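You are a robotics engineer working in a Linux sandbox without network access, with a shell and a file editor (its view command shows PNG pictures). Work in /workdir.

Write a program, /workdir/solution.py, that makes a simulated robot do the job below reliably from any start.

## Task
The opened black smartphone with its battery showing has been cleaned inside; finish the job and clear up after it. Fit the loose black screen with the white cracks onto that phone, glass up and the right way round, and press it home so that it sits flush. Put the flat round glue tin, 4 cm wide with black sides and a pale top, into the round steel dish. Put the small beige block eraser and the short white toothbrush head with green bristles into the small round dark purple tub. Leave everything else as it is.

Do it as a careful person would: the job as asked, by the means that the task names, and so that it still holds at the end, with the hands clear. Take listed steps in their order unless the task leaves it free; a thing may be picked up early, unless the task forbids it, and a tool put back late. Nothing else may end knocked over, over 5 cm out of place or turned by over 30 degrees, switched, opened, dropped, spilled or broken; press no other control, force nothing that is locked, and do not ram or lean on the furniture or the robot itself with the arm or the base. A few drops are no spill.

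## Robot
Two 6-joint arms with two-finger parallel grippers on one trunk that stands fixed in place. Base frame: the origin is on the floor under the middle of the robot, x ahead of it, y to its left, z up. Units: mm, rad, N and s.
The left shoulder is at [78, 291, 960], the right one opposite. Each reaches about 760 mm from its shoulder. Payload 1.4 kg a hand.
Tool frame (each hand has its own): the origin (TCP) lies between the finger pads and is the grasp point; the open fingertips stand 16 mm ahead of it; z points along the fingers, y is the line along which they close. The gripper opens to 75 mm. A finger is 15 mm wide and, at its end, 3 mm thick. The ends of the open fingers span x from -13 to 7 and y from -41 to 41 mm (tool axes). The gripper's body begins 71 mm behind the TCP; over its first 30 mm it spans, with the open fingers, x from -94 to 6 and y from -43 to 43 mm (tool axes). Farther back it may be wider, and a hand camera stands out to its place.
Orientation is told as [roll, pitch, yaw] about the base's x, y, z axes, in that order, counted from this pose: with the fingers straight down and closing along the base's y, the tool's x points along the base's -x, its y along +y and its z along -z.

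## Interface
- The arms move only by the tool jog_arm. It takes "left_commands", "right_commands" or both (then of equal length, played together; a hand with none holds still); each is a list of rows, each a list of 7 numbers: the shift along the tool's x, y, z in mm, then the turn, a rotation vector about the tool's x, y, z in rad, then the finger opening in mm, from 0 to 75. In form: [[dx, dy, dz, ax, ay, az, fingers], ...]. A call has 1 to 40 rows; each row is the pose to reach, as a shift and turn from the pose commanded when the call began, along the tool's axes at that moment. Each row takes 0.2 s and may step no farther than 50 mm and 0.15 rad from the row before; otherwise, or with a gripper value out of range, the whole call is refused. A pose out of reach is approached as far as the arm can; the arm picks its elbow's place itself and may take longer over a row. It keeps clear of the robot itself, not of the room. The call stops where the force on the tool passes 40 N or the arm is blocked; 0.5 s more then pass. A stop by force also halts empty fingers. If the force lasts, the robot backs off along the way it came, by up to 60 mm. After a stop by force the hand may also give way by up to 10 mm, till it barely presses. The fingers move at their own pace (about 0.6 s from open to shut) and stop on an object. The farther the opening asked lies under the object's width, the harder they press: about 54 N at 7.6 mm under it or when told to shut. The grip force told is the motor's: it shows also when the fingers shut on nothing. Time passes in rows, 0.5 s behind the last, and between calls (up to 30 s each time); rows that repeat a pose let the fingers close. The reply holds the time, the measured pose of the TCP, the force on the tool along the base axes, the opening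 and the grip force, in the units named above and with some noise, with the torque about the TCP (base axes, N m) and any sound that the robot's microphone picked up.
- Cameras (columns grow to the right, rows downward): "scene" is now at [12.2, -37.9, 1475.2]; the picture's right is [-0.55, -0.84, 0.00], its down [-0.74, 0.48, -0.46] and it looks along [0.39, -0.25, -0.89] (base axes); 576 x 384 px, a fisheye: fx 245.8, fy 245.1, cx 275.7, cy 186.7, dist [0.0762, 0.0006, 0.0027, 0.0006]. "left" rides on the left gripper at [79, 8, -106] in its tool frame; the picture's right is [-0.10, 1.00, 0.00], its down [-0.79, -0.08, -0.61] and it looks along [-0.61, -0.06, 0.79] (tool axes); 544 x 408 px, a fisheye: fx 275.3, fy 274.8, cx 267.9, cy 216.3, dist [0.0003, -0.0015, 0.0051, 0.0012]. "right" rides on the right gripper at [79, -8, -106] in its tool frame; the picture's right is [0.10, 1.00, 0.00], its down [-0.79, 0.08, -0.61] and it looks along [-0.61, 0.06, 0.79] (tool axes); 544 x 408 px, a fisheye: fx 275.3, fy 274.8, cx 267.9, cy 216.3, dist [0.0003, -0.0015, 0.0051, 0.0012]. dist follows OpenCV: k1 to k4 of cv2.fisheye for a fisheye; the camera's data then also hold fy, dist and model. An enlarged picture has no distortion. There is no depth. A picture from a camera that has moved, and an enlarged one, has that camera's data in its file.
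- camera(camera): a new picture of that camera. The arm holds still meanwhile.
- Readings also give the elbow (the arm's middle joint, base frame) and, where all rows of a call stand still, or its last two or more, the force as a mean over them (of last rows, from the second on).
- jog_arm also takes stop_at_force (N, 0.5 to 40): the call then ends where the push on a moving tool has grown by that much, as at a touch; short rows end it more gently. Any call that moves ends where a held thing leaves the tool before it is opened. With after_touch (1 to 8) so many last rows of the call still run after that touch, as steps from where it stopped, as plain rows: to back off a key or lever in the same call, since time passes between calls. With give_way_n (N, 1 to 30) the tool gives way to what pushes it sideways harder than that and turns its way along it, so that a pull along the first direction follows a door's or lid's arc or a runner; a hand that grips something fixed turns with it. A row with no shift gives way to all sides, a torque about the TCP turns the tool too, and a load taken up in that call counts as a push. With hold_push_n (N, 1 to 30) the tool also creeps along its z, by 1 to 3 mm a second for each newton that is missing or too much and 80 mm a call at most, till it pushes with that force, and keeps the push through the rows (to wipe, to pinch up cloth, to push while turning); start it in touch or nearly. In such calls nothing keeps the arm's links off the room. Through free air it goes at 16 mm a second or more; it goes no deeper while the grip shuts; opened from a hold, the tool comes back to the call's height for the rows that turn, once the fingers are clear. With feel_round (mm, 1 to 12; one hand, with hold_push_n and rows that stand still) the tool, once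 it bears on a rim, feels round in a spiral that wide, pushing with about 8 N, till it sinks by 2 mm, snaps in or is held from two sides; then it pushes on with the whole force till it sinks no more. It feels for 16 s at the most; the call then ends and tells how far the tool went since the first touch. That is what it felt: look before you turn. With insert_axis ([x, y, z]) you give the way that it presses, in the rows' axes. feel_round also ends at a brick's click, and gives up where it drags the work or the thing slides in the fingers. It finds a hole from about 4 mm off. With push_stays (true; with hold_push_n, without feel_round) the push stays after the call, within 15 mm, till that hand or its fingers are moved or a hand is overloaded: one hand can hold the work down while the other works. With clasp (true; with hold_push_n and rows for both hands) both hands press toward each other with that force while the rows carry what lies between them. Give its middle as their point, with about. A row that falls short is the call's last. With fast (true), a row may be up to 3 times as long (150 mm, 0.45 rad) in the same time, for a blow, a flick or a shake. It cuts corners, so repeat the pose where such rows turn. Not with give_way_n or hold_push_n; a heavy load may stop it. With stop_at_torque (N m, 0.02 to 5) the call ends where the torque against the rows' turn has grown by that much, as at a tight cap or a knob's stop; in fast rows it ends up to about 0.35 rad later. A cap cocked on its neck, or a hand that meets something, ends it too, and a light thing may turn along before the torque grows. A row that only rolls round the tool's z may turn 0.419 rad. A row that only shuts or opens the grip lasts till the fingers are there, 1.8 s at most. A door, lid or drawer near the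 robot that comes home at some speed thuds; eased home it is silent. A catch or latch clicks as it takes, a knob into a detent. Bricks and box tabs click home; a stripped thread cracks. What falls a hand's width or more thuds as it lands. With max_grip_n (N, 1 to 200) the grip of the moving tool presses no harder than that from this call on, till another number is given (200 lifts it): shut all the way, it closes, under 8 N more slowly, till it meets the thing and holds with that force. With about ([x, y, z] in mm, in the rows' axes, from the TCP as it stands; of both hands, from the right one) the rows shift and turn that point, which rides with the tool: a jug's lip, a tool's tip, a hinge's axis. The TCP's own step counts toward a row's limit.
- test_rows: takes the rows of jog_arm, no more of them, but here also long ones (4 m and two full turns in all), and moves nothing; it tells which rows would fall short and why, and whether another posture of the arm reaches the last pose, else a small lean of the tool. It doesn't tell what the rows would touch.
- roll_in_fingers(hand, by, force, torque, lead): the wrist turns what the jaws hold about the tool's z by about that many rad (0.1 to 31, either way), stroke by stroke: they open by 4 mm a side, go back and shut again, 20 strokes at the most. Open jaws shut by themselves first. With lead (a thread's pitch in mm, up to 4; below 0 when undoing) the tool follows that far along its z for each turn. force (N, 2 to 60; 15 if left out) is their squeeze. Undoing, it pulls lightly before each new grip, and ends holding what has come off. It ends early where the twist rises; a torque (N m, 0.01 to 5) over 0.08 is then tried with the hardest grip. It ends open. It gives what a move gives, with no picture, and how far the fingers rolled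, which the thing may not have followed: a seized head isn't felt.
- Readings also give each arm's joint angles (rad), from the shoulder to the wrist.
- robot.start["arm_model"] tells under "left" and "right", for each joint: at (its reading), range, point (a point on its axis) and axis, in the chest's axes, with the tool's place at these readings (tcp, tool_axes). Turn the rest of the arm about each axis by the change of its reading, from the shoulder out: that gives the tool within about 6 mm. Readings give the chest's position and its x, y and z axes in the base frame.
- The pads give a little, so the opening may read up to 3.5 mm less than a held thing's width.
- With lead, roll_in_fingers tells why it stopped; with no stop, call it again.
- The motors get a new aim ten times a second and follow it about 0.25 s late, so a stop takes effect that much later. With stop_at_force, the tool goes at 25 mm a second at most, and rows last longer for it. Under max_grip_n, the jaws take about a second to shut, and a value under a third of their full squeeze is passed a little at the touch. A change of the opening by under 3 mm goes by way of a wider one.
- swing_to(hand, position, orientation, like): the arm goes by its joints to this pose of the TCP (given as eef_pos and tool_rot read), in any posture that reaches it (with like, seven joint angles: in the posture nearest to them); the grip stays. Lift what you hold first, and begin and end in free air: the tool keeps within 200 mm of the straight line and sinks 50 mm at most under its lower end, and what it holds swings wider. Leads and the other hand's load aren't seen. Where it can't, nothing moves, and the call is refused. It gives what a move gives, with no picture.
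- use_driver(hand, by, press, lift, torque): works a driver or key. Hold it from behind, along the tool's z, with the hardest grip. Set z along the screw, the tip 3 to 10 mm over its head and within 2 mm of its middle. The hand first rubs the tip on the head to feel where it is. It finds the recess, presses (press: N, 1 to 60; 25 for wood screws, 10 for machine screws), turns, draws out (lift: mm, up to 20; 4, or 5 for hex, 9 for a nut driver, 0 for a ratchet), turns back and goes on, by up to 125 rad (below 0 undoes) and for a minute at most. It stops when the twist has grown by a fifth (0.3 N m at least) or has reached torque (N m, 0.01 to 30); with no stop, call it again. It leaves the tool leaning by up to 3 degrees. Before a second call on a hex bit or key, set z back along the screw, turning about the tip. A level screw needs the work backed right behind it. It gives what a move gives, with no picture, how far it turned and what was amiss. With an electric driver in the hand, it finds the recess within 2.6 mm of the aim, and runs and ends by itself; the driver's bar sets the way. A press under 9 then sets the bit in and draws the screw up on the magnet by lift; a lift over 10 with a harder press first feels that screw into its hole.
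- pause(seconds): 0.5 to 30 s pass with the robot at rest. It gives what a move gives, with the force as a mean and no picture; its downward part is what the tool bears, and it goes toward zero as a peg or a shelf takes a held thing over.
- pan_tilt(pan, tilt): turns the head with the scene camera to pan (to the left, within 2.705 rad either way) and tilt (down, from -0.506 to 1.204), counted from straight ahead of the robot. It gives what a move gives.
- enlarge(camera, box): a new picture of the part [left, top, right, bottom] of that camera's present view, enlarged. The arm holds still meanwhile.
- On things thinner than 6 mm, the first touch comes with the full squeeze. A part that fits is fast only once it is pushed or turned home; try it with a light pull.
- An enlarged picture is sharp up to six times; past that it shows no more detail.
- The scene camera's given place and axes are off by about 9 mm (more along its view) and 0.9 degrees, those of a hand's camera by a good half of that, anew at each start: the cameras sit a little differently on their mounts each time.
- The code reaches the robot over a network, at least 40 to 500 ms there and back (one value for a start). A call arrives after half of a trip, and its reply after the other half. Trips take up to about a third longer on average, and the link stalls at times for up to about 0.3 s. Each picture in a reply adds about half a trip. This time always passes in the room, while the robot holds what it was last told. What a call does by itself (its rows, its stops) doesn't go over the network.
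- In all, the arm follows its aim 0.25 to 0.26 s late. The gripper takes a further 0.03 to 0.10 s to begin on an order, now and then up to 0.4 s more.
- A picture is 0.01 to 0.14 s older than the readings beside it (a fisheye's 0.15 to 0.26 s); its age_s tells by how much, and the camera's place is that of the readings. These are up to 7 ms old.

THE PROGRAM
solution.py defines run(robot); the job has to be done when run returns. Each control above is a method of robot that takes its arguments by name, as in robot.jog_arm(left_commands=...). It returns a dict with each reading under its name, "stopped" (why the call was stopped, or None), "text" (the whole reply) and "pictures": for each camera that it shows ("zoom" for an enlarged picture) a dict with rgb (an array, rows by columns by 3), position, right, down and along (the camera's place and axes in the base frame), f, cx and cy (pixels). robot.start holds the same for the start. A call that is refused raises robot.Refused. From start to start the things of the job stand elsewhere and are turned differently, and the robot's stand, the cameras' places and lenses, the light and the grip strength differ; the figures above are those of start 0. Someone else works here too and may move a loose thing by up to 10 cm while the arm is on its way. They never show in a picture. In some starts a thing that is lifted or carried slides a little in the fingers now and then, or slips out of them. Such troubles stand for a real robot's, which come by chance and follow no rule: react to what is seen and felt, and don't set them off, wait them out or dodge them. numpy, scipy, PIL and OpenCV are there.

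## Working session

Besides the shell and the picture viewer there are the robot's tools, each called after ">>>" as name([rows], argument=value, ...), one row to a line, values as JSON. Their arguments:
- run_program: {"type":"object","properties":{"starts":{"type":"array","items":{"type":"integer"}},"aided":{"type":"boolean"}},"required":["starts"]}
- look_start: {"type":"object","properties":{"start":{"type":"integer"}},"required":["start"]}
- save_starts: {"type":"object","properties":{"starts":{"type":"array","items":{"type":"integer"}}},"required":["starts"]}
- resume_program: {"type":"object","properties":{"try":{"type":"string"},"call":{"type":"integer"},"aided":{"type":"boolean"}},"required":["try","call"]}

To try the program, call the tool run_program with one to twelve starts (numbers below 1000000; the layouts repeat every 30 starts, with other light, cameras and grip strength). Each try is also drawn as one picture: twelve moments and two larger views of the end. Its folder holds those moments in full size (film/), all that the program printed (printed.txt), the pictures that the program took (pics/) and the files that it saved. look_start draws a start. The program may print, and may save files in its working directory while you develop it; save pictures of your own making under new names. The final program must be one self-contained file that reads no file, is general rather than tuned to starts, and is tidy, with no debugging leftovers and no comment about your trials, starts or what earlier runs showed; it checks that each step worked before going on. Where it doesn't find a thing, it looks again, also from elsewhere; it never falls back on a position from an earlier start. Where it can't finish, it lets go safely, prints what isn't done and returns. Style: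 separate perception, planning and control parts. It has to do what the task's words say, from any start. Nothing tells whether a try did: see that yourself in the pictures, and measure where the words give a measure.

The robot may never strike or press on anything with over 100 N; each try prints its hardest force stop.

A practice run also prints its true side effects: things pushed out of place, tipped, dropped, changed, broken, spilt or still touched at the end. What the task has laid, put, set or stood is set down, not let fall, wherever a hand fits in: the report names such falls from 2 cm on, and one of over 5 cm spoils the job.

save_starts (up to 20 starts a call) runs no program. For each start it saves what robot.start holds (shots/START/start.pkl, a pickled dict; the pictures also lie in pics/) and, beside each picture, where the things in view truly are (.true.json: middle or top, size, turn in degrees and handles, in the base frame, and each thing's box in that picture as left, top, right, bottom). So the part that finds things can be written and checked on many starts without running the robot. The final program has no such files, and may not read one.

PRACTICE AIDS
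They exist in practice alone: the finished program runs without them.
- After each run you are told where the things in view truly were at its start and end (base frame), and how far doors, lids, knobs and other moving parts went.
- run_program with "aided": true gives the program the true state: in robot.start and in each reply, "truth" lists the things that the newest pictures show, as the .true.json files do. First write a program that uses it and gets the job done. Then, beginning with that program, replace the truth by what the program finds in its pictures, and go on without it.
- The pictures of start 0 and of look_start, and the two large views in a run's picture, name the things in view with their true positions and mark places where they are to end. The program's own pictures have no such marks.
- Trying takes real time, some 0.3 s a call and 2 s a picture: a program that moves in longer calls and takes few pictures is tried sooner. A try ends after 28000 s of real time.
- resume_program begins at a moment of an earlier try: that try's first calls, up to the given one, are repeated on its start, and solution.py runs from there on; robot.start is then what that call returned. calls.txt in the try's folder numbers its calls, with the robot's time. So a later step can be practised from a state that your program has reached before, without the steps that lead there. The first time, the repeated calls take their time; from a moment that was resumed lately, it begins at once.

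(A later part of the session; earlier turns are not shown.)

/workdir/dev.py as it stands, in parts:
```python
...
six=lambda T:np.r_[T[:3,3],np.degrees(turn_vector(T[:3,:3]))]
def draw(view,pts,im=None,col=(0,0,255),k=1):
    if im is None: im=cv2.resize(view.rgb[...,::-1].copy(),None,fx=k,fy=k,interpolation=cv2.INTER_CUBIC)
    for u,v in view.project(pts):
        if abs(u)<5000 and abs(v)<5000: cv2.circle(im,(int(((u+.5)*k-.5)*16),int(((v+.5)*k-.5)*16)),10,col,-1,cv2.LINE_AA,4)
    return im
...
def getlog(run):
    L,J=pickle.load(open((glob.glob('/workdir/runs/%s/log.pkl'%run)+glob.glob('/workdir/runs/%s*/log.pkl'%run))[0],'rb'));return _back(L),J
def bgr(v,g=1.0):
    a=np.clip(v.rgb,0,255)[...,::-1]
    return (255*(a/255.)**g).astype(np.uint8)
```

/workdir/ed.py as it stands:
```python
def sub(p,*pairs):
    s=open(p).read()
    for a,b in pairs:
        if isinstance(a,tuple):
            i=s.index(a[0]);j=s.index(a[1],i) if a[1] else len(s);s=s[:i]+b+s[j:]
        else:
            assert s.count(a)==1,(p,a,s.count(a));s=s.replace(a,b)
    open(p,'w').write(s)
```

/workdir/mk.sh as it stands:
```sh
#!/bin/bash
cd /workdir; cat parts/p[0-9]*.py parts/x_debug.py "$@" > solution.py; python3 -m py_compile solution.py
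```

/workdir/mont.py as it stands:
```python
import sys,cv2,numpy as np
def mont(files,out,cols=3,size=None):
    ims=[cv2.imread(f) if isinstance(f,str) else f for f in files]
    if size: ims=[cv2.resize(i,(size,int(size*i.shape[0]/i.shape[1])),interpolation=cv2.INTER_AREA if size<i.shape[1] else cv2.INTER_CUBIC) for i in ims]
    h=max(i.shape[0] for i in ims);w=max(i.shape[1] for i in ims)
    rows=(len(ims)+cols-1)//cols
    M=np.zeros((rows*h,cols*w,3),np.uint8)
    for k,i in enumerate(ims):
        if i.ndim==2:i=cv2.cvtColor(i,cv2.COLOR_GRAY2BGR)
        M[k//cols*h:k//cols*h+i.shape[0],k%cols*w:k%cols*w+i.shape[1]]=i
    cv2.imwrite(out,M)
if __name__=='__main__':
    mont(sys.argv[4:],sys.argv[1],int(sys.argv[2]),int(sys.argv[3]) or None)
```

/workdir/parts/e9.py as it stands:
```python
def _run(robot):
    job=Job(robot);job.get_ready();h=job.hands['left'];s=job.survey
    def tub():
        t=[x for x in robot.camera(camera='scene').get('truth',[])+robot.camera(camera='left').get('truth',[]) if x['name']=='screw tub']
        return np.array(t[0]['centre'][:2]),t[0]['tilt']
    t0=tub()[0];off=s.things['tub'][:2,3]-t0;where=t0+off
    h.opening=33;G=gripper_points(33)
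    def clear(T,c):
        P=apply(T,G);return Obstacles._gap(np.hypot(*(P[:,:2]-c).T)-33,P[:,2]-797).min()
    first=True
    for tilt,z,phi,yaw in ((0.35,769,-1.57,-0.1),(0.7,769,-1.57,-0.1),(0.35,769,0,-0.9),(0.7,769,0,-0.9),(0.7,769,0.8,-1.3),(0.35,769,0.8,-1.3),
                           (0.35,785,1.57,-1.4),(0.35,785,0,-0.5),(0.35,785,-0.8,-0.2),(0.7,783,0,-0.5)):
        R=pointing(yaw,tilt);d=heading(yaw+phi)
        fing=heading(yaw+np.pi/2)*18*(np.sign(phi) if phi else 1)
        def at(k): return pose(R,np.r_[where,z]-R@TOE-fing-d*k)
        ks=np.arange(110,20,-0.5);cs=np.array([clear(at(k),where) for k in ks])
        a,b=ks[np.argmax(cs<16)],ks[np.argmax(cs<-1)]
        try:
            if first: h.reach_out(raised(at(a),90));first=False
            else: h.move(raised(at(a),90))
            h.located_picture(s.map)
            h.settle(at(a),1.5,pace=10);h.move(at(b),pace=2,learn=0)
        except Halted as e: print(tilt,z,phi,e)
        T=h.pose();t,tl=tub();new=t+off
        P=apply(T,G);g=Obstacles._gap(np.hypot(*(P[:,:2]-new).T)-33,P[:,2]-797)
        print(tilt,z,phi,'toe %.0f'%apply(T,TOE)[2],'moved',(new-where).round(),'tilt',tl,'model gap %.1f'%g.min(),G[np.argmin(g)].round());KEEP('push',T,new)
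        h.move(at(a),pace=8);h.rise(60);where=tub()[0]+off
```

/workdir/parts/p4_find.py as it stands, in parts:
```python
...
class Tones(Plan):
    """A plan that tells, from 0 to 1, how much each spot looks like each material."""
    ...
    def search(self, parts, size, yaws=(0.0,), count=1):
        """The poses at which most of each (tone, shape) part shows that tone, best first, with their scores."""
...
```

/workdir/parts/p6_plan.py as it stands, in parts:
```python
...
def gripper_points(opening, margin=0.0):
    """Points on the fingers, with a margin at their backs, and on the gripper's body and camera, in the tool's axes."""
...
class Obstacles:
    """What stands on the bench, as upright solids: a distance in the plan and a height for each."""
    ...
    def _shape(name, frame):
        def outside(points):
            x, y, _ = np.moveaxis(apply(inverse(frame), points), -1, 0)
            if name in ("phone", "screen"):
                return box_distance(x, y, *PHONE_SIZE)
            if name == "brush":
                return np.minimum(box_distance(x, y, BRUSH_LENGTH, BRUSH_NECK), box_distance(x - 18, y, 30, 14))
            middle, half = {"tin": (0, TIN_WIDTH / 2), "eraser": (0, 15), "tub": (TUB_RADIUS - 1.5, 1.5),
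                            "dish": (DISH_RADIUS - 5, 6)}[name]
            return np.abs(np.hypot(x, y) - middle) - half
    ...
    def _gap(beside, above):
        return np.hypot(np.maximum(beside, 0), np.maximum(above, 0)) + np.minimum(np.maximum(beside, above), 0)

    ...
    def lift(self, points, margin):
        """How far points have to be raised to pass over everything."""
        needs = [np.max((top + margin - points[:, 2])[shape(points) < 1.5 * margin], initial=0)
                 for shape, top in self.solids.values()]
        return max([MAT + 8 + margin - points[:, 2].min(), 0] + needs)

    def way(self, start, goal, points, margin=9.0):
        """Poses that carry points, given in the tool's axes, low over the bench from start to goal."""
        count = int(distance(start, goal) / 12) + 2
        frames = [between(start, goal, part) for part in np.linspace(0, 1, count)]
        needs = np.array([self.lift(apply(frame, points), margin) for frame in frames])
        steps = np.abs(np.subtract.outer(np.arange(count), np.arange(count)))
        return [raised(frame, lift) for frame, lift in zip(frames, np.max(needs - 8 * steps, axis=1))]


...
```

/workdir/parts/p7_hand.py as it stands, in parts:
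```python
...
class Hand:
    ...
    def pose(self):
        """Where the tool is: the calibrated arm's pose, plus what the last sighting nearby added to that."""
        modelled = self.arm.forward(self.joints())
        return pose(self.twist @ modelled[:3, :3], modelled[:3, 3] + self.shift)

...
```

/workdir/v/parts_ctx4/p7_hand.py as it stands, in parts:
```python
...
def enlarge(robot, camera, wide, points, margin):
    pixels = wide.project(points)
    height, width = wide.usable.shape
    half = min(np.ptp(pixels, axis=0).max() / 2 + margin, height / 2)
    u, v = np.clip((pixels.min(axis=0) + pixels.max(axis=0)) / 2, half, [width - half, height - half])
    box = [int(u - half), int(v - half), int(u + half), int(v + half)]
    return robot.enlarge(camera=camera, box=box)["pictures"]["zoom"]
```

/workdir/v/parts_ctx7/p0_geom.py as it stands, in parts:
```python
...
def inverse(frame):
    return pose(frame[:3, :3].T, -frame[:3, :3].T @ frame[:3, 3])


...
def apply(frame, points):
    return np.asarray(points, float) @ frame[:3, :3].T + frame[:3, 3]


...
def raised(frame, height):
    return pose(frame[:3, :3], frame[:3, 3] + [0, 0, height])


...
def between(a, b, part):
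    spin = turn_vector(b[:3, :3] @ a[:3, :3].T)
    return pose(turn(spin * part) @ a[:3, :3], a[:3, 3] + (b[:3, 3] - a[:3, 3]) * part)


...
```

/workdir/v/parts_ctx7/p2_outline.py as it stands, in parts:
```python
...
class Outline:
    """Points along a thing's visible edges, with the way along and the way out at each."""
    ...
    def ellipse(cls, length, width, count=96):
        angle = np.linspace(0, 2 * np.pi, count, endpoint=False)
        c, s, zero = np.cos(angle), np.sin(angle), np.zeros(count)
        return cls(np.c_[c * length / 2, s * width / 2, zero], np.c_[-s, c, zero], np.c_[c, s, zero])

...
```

>>> resume_program(try="032_start13", call=83, aided=true)

```text
start 13: the program ran to its end; ended at 164 s after 2 calls; force stops 0; side effects: screw tub is still touched; picture: runs/034_start13/film.png
truly, at the start (base frame, mm): cracked phone middle [459.0, -94.0, 766.0], turned -93.0 degrees; UV glue tin middle [460.0, 32.0, 768.0], turned 8.0 degrees; screw dish top [658.0, -15.0, 784.0], turned -90.0 degrees; rubber eraser middle [581.0, -105.0, 773.0], turned -90.0 degrees; screw tub middle [390.0, 49.0, 780.0], turned -90.0 degrees; toothbrush head middle [523.0, 44.0, 769.0], turned -43.0 degrees; cracked screen middle [383.0, -90.0, 765.0], turned -92.0 degrees; tape wad middle [391.0, 242.0, 761.0], turned -90.0 degrees; phone battery middle [458.0, -104.0, 766.0], turned -93.0 degrees; steel spatula middle [408.0, -254.0, 765.0], turned 54.0 degrees; black tweezers arm middle [446.0, -249.0, 767.0], turned to 3.0 degrees (shut 3.0, open 0.0); backlight panel middle [476.0, 175.0, 761.0], turned -177.0 degrees; black tweezers middle [453.0, -245.0, 764.0], turned 29.0 degrees; laminator power switch middle [347.0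, 375.0, 809.0], turned to -12.0 degrees (shut -12.0, open 12.0); glue syringe plunger middle [467.0, -258.0, 766.0], slid to 0.0 (shut 0.0, open 19.0); glue crumb middle [397.0, -319.0, 764.0], turned -90.0 degrees
truly, at the end (base frame, mm): cracked phone middle [460.0, -94.0, 766.0], turned -93.0 degrees; UV glue tin middle [460.0, 32.0, 768.0], turned 8.0 degrees; screw dish top [658.0, -15.0, 784.0], turned -90.0 degrees; screw tub middle [390.0, 49.0, 780.0], turned -90.0 degrees; toothbrush head middle [523.0, 44.0, 769.0], turned -43.0 degrees; charging port flex middle [534.0, 66.0, 766.0], turned -118.0 degrees; circuit strip middle [566.0, 33.0, 763.0], turned -90.0 degrees; film tab middle [447.0, 136.0, 760.0], turned -90.0 degrees; round pry pick middle [563.0, -12.0, 764.0], turned -90.0 degrees; camera bezel middle [547.0, -46.0, 764.0], turned -90.0 degrees; plastic shim middle [570.0, -32.0, 764.0], turned -90.0 degrees; cracked screen middle [460.0, -94.0, 771.0], turned -93.0 degrees; antenna strip middle [589.0, 0.0, 763.0], turned -90.0 degrees; warranty label middle [596.0, 34.0, 763.0], turned -90.0 degrees; earthing clip middle [595.0, 16.0, 766.0], turned -90.0 degrees; phone battery middle [459.0, -104.0, 766.0], turned -93.0 degrees
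truly, parts that move: black tweezers arm turns from 3 (shut) to 0 (open) degrees: 3 at the start, 3 to 3 on the way, 3 at the end; laminator power switch turns from -12 (shut) to 12 (open) degrees: -12 at the start, -12 to -12 on the way, -12 at the end; glue syringe plunger slides from 0 (shut) to 19 (open) mm: 0 at the start, 0 to 0 on the way, 0 at the end; flux syringe plunger slides from 0 (shut) to 19 (open) mm: 0 at the start, 0 to 0 on the way, 0 at the end; laminator lid turns from 0 (shut) to 100 (open) degrees: -0 at the start, -0 to -0 on the way, -0 at the end; laminator start button slides from 0 (shut) to 2 (open) mm: -0 at the start, -0 to -0 on the way, -0 at the end
right [471.2, 29.0, 779.6] [('UV glue tin', [460.0, 32.0, 768.0], 0), ('screw tub', [390.0, 49.0, 780.0], 2), ('toothbrush head', [523.0, 44.0, 769.0], 0)]
```

```bash
cd /workdir && python3 - <<'E'
import re
s=open('parts/e9.py').read()
a=s.index('((0.35,769,-1.57');b=s.index('):\n        R=pointing')
s=s[:a]+'((0.7,770,-2.0,0.0),(0.7,770,-2.3,0.3),(0.35,770,-2.2,0.3),(0.5,770,2.1,-1.6),(0.78,770,2.2,-1.7),(0.2,770,-1.57,-0.1),(0.0,770,0,-0.5),(0.0,770,-1.57,-0.1),(0.7,770,0,-0.7),(0.5,770,-0.5,-0.4)'+s[b:]
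s=s.replace('cs<-1','cs<-3')
open('parts/e9.py','w').write(s)
E
./mk.sh parts/e9.py
```

```text
(no output)
```

>>> run_program(starts=[0], aided=true)

```text
start 0: the program ran to its end; ended at 309 s after 146 calls; force stops 0; side effects: none; picture: runs/035_start0/film.png
truly, at the start (base frame, mm): cracked phone middle [459.0, -44.0, 766.0], turned -93.0 degrees; UV glue tin middle [465.0, 95.0, 768.0], turned -90.0 degrees; screw dish top [658.0, 35.0, 784.0], turned -90.0 degrees; rubber eraser middle [581.0, -55.0, 773.0], turned -90.0 degrees; screw tub middle [386.0, 94.0, 781.0], turned 5.0 degrees; toothbrush head middle [523.0, 94.0, 769.0], turned -43.0 degrees; tape wad middle [391.0, 292.0, 761.0], turned -90.0 degrees; abrasive pad middle [408.0, -363.0, 767.0], turned -91.0 degrees; data plug middle [391.0, -330.0, 768.0], turned 165.0 degrees; backlight panel middle [476.0, 225.0, 761.0], turned -177.0 degrees; glue crumb middle [397.0, -269.0, 764.0], turned -90.0 degrees; laminator power switch middle [347.0, 425.0, 809.0], turned to -12.0 degrees (shut -12.0, open 12.0); back film middle [469.0, -346.0, 766.0], turned -90.0 degrees; cracked screen middle [383.0, -40.0, 765.0], turned -92.0 degrees; flux syringe plunger middle [437.0, -290.0, 766.0], slid to 0.0 (shut 0.0, open 19.0); steel tweezers arm middle [463.0, -308.0, 767.0], turned to 3.0 degrees (shut 3.0, open 0.0)
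truly, at the end (base frame, mm): cracked phone middle [459.0, -44.0, 766.0], turned -93.0 degrees; UV glue tin middle [465.0, 95.0, 768.0], turned -90.0 degrees; screw dish top [658.0, 35.0, 784.0], turned -90.0 degrees; rubber eraser middle [581.0, -55.0, 773.0], turned -90.0 degrees; screw tub middle [403.0, 80.0, 779.0], turned -2.0 degrees; toothbrush head middle [523.0, 94.0, 769.0], turned -43.0 degrees; film tab middle [447.0, 186.0, 760.0], turned -90.0 degrees; contact strip middle [393.0, 277.0, 760.0], turned -90.0 degrees; contact strip middle [388.0, 279.0, 760.0], turned -90.0 degrees; side key middle [497.0, 137.0, 766.0], turned -90.0 degrees; backlight panel middle [476.0, 225.0, 761.0], turned -177.0 degrees; tape wad middle [391.0, 292.0, 761.0], turned -90.0 degrees; charging port flex middle [534.0, 116.0, 766.0], turned -118.0 degrees; frame clip middle [541.0, 127.0, 765.0], turned -90.0 degrees; cracked screen middle [383.0, -40.0, 765.0], turned -92.0 degrees; lens ring middle [569.0, 113.0, 764.0], turned -90.0 degrees
truly, parts that move: laminator power switch turns from -12 (shut) to 12 (open) degrees: -12 at the start, -12 to -12 on the way, -12 at the end; flux syringe plunger slides from 0 (shut) to 19 (open) mm: 0 at the start, 0 to 0 on the way, 0 at the end; steel tweezers arm turns from 3 (shut) to 0 (open) degrees: 3 at the start, 3 to 3 on the way, 3 at the end; laminator lid turns from 0 (shut) to 100 (open) degrees: -0 at the start, -0 to -0 on the way, -0 at the end; laminator start button slides from 0 (shut) to 2 (open) mm: -0 at the start, -0 to -0 on the way, -0 at the end; black tweezers arm turns from 3 (shut) to 0 (open) degrees: 3 at the start, 3 to 3 on the way, 3 at the end; glue syringe plunger slides from 0 (shut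) to 19 (open) mm: 0 at the start, 0 to 0 on the way, 0 at the end; three key slides from 0 (shut) to 1 (open) mm: -0 at the start, -0 to -0 on the way, -0 at the end
0.7 770 -2.0 toe 771 moved [0. 0.] tilt 2 model gap -2.4 [  7. -24. -13.]
0.7 770 -2.3 toe 771 moved [ 0. -3.] tilt 2 model gap 0.5 [  7. -27. -19.]
0.35 770 -2.2 toe 768 moved [ 0. -2.] tilt 2 model gap -0.6 [  7. -24. -13.]
0.5 770 2.1 toe 768 moved [2. 0.] tilt 2 model gap 1.0 [  7.  24. -13.]
0.78 770 2.2 toe 770 moved [6. 0.] tilt 2 model gap 1.2 [  7.  27. -19.]
0.2 770 -1.57 toe 768 moved [ 0. -1.] tilt 2 model gap -0.3 [  7. -24. -13.]
0.0 770 0 toe 770 moved [ 9. -6.] tilt 0 model gap 6.7 [-28.  16. -13.]
0.0 770 -1.57 toe 770 moved [-1. -1.] tilt 0 model gap -0.8 [  7. -23.  -8.]
0.7 770 0 toe 766 moved [0. 0.] tilt 0 model gap 14.7 [-21.  16.  -3.]
0.5 770 -0.5 toe 769 moved [ 1. -1.] tilt 0 model gap 0.4 [-17. -21.   2.]
```

```bash
cd /workdir && cat > solution.py <<'E'
import numpy as np,pickle
def run(robot):
    out=[robot.camera(camera='left')]
    out.append(robot.enlarge(camera='left',box=[200,130,340,270]))
E
```

```text
(no output)
```

>>> resume_program(try="032_start13", call=225, aided=true)

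```text
start 13: the program ran to its end; ended at 466 s after 2 calls; force stops 0; side effects: screw tub is still touched; picture: runs/036_start13/film.png
truly, at the start (base frame, mm): cracked phone middle [459.0, -94.0, 766.0], turned -93.0 degrees; UV glue tin middle [460.0, 32.0, 768.0], turned 8.0 degrees; screw dish top [658.0, -15.0, 784.0], turned -90.0 degrees; rubber eraser middle [581.0, -105.0, 773.0], turned -90.0 degrees; screw tub middle [390.0, 49.0, 780.0], turned -90.0 degrees; toothbrush head middle [523.0, 44.0, 769.0], turned -43.0 degrees; cracked screen middle [383.0, -90.0, 765.0], turned -92.0 degrees; tape wad middle [391.0, 242.0, 761.0], turned -90.0 degrees; phone battery middle [458.0, -104.0, 766.0], turned -93.0 degrees; steel spatula middle [408.0, -254.0, 765.0], turned 54.0 degrees; black tweezers arm middle [446.0, -249.0, 767.0], turned to 3.0 degrees (shut 3.0, open 0.0); backlight panel middle [476.0, 175.0, 761.0], turned -177.0 degrees; black tweezers middle [453.0, -245.0, 764.0], turned 29.0 degrees; laminator power switch middle [347.0, 375.0, 809.0], turned to -12.0 degrees (shut -12.0, open 12.0); glue syringe plunger middle [467.0, -258.0, 766.0], slid to 0.0 (shut 0.0, open 19.0); glue crumb middle [397.0, -319.0, 764.0], turned -90.0 degrees
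truly, at the end (base frame, mm): cracked phone middle [460.0, -94.0, 766.0], turned -93.0 degrees; UV glue tin middle [655.0, -19.0, 790.0], turned 106.0 degrees; screw dish top [658.0, -15.0, 784.0], turned -90.0 degrees; rubber eraser middle [395.0, 46.0, 773.0], turned -114.0 degrees; screw tub middle [388.0, 49.0, 781.0], turned -90.0 degrees; toothbrush head middle [449.0, 59.0, 770.0], turned -51.0 degrees; side key middle [497.0, 87.0, 766.0], turned -90.0 degrees; film tab middle [447.0, 136.0, 760.0], turned -90.0 degrees; charging port flex middle [534.0, 66.0, 766.0], turned -118.0 degrees; frame clip middle [541.0, 77.0, 765.0], turned -90.0 degrees; backlight panel middle [476.0, 175.0, 761.0], turned -177.0 degrees; lens ring middle [569.0, 63.0, 764.0], turned -90.0 degrees; circuit strip middle [566.0, 33.0, 763.0], turned -90.0 degrees; round pry pick middle [563.0, -12.0, 764.0], turned -90.0 degrees; camera bezel middle [547.0, -46.0, 764.0], turned -91.0 degrees; plastic shim middle [570.0, -32.0, 764.0], turned -90.0 degrees
truly, parts that move: black tweezers arm turns from 3 (shut) to 0 (open) degrees: 3 at the start, 3 to 3 on the way, 3 at the end; laminator power switch turns from -12 (shut) to 12 (open) degrees: -12 at the start, -12 to -12 on the way, -12 at the end; glue syringe plunger slides from 0 (shut) to 19 (open) mm: 0 at the start, 0 to 0 on the way, 0 at the end; laminator lid turns from 0 (shut) to 100 (open) degrees: -0 at the start, -0 to -0 on the way, -0 at the end; laminator start button slides from 0 (shut) to 2 (open) mm: -0 at the start, -0 to -0 on the way, -0 at the end; flux syringe plunger slides from 0 (shut) to 19 (open) mm: 0 at the start, 0 to 0 on the way, 0 at the end
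```

```bash
cd /workdir && cat > a.py <<'E'
from dev import *
np.set_printoptions(precision=1,suppress=True,linewidth=200)
L,J=getlog('032_start13')
cl=[k for k in L if k[0]=='close']
k=[k for k in cl if k[1]=='brush'][1]
print('frame',six(k[4]),six(k[5]))
i=129
for j in range(i,i-12,-1):
    if abs(J[j][6][2,3]-834)<8: break
print(J[j][6][:3,3],J[i][6][:3,3])
T=k[3]@inverse(J[j][6])@J[i][6]
print('hand',T[:3,3],'heading',np.degrees(np.arctan2(-T[1,0],-T[0,0])),'lean',T[2,1])
G=gripper_points(18);P=apply(T,G)
g=Obstacles._gap(np.hypot(*(P[:,:2]-(393,64)).T)-33,P[:,2]-797)
for i in np.argsort(g)[:3]: print(G[i],P[i],g[i])
import json
f=sorted(glob.glob('runs/036_start13/pics/*left*.png'))[-1];print(f)
v=copy.copy(k[2]);v.rgb=cv2.imread(f)[...,::-1];v.pose=T@inverse(k[3])@k[2].pose
im=draw(v,apply(pose(None,(393,64,797)),Outline.ellipse(66,66).points),k=2)
im2=draw(k[2],apply(pose(None,(394,64,797)),Outline.ellipse(66,66).points),k=2)
cv2.imwrite('v/m.png',np.hstack([im2[150:650,250:950],im[150:650,250:950]]))
E
python3 a.py
```

```text
frame [454.7  78.7 769.6   0.    0.  -58. ] [454.4  77.5 769.6   0.    0.  -58. ]
[447.9  77.7 780.9] [452.4  75.3 775.4]
hand [452.8  88.6 839.4] heading -59.244102657298015 lean 0.025447631688610778
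[  7.  -11.9  16. ] [446.6  76.9 822.9] 34.08582543607805
[  7.  -12.1  13. ] [445.2  78.6 825. ] 35.16767312627218
[ 7. -9. 16.] [449.   78.5 823. ] 35.98596898701269
runs/036_start13/pics/263_left.png
```

View /workdir/v/m.png

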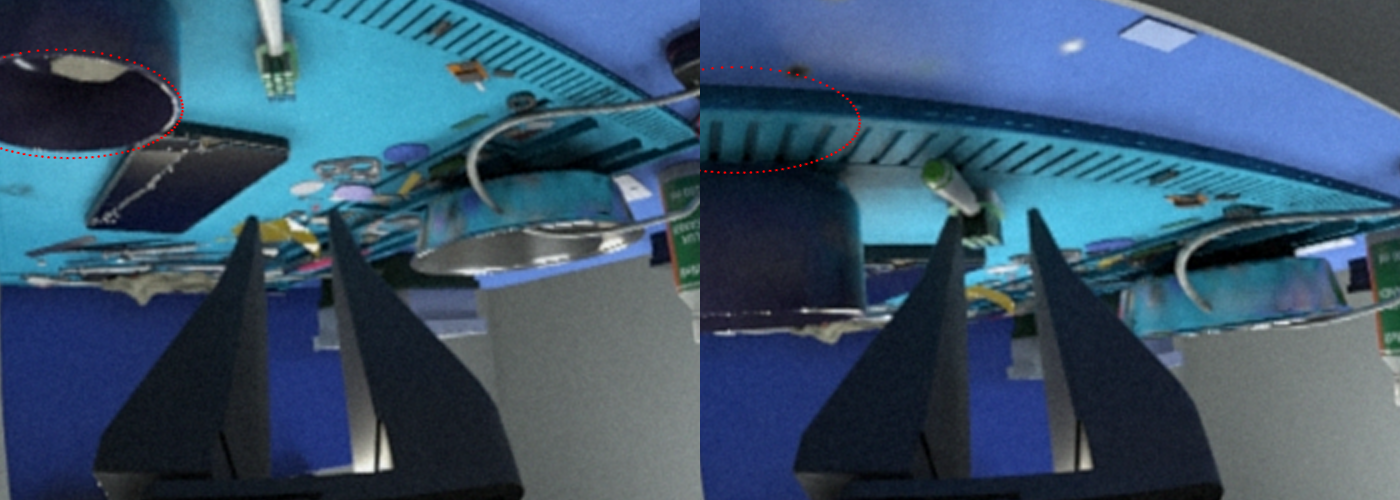

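```bash
cd /workdir && cat > a.py <<'E'
import re,glob,collections,numpy as np
R=collections.defaultdict(list)
for f in sorted(glob.glob('runs/02[5-9]_start*/say.txt')+glob.glob('runs/03[0-2]_start*/say.txt')):
    for b in open(f).read().split('PLAN '):
        m=re.match(r"(\w+) \('(\w+)', (?:np.float64\()?([-\d.]+)\)?, ([\d.]+), (\d)",b)
        if not m or 'close' not in b: continue
        g=re.search(r'at grip \[([^\]]*)\]',b)
        if 'in the way' in b: miss=9
        elif g: miss=np.linalg.norm([float(x) for x in g[1].split()])
        else: continue
        R[(m[1],float(m[4]))].append(miss)
for k in sorted(R): print(k,len(R[k]),'median %.1f'%np.median(R[k]),'>3.5:',[round(x,1) for x in R[k] if x>3.5])
E
python3 a.py
```

```text
('brush', 0.2) 4 median 0.8 >3.5: []
('brush', 0.35) 1 median 0.5 >3.5: []
('brush', 0.5) 51 median 1.0 >3.5: [np.float64(3.8)]
('brush', 0.6) 5 median 0.9 >3.5: [np.float64(4.3)]
('brush', 0.7) 3 median 1.5 >3.5: [9]
('brush', 0.78) 4 median 2.7 >3.5: [9, np.float64(3.6)]
('eraser', 0.2) 4 median 1.2 >3.5: []
('eraser', 0.35) 19 median 1.2 >3.5: [9]
('eraser', 0.5) 34 median 1.0 >3.5: []
('eraser', 0.6) 12 median 1.3 >3.5: []
('eraser', 0.7) 5 median 0.9 >3.5: [np.float64(17.1), np.float64(7.8)]
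('eraser', 0.78) 1 median 1.9 >3.5: []
('tin', 0.2) 9 median 0.6 >3.5: []
('tin', 0.35) 22 median 0.9 >3.5: []
('tin', 0.5) 12 median 0.9 >3.5: []
('tin', 0.6) 6 median 2.6 >3.5: [np.float64(4.2), np.float64(4.1), np.float64(4.7)]
('tin', 0.7) 9 median 1.3 >3.5: [9]
('tin', 0.78) 10 median 1.5 >3.5: [np.float64(5.7)]
```

```bash
cd /workdir && cat > b.py <<'E'
from ed import sub
sub('parts/p6_plan.py',
('"tub": (TUB_RADIUS - 1.5, 1.5),','"tub": (TUB_RADIUS, 3),'),
('''        frames = [between(start, goal, part) for part in np.linspace(0, 1, count)]
        needs = np.array([self.lift(apply(frame, points), margin) for frame in frames])
''','''        climb = max(goal[2, 3] - start[2, 3], 0)
        frames = [between(start, raised(goal, -climb), part) for part in np.linspace(0, 1, count)]
        needs = np.array([self.lift(apply(frame, points), margin) for frame in frames])
        needs[-1] = max(needs[-1], climb)
'''))
E
python3 b.py; cat > a.py <<'E'
from dev import *
ims=[]
L,J=getlog('030_start7')
s=[k for k in L if k[0]=='sight' and k[1]=='eraser']
for k in s[1:]:
    T=Tones([k[2]],(455,12),40,MAT+24,0.3);ims+=[np.vstack([bgr(T,0.8),np.dstack([(255*T.beige).astype(np.uint8)]*3)])]
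for run,i,c in (('030_start7',5,(452,12)),('032_start5',-1,(402,76))):
    L,J=getlog(run);t=[k for k in L if k[0]=='tiles'][i]
    T=Tones(t[1],c,40,MAT+24,0.3);ims+=[np.vstack([bgr(T,0.8),np.dstack([(255*T.beige).astype(np.uint8)]*3)])]
cv2.imwrite('v/m.png',np.hstack(ims))
E
python3 a.py
```

```text
(no output)
```

View /workdir/v/m.png

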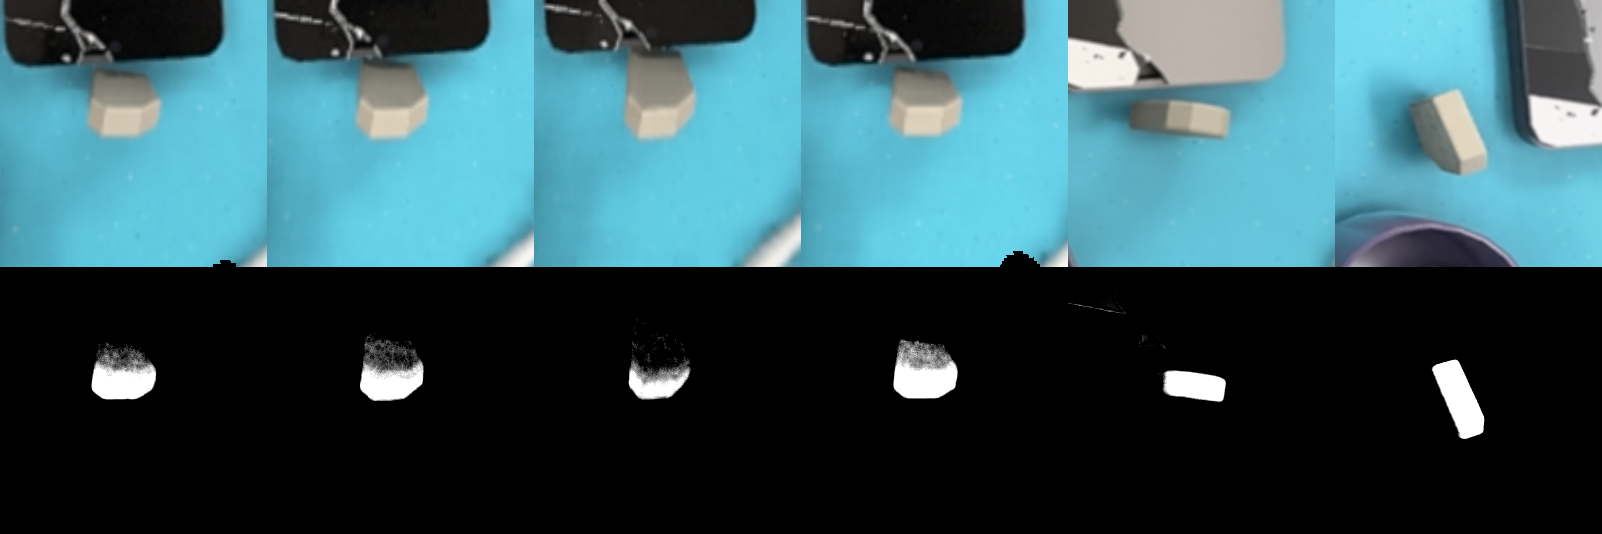

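```bash
cd /workdir && ls && ls parts && wc -l parts/* && cat mk.sh mkfinal.sh
```

```text
__pycache__
a.py
b.py
brief.sh
dev.py
ed.py
endcheck.py
mk.sh
mkfinal.sh
mont.py
parts
pics
runs
shots
solution.py
start0
t1.py
t10.py
t11.py
t2.py
t3.py
t4.py
t5.py
t6.py
t7.py
t8.py
t9.py
tab.py
tplan.py
v
x_drop.py
base0.py
e1.py
e2.py
e3.py
e4.py
e5.py
e6.py
e7.py
e8.py
e9.py
p0_geom.py
p1_view.py
p2_outline.py
p3_locate.py
p4_find.py
p5_arm.py
p6_plan.py
p7_hand.py
p8_job.py
x_debug.py
   101 parts/base0.py
    21 parts/e1.py
    32 parts/e2.py
    27 parts/e3.py
    36 parts/e4.py
    72 parts/e5.py
    88 parts/e6.py
    34 parts/e7.py
    20 parts/e8.py
    27 parts/e9.py
    98 parts/p0_geom.py
    95 parts/p1_view.py
   119 parts/p2_outline.py
   139 parts/p3_locate.py
   383 parts/p4_find.py
   102 parts/p5_arm.py
   259 parts/p6_plan.py
   275 parts/p7_hand.py
   421 parts/p8_job.py
    44 parts/x_debug.py
  2393 total
#!/bin/bash
cd /workdir; cat parts/p[0-9]*.py parts/x_debug.py "$@" > solution.py; python3 -m py_compile solution.py
#!/bin/bash
cd /workdir; cat parts/p[0-9]*.py | grep -v '#dbg *$' > solution.py; python3 -m py_compile solution.py && cp solution.py v/final_latest.py; wc -l solution.py
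```

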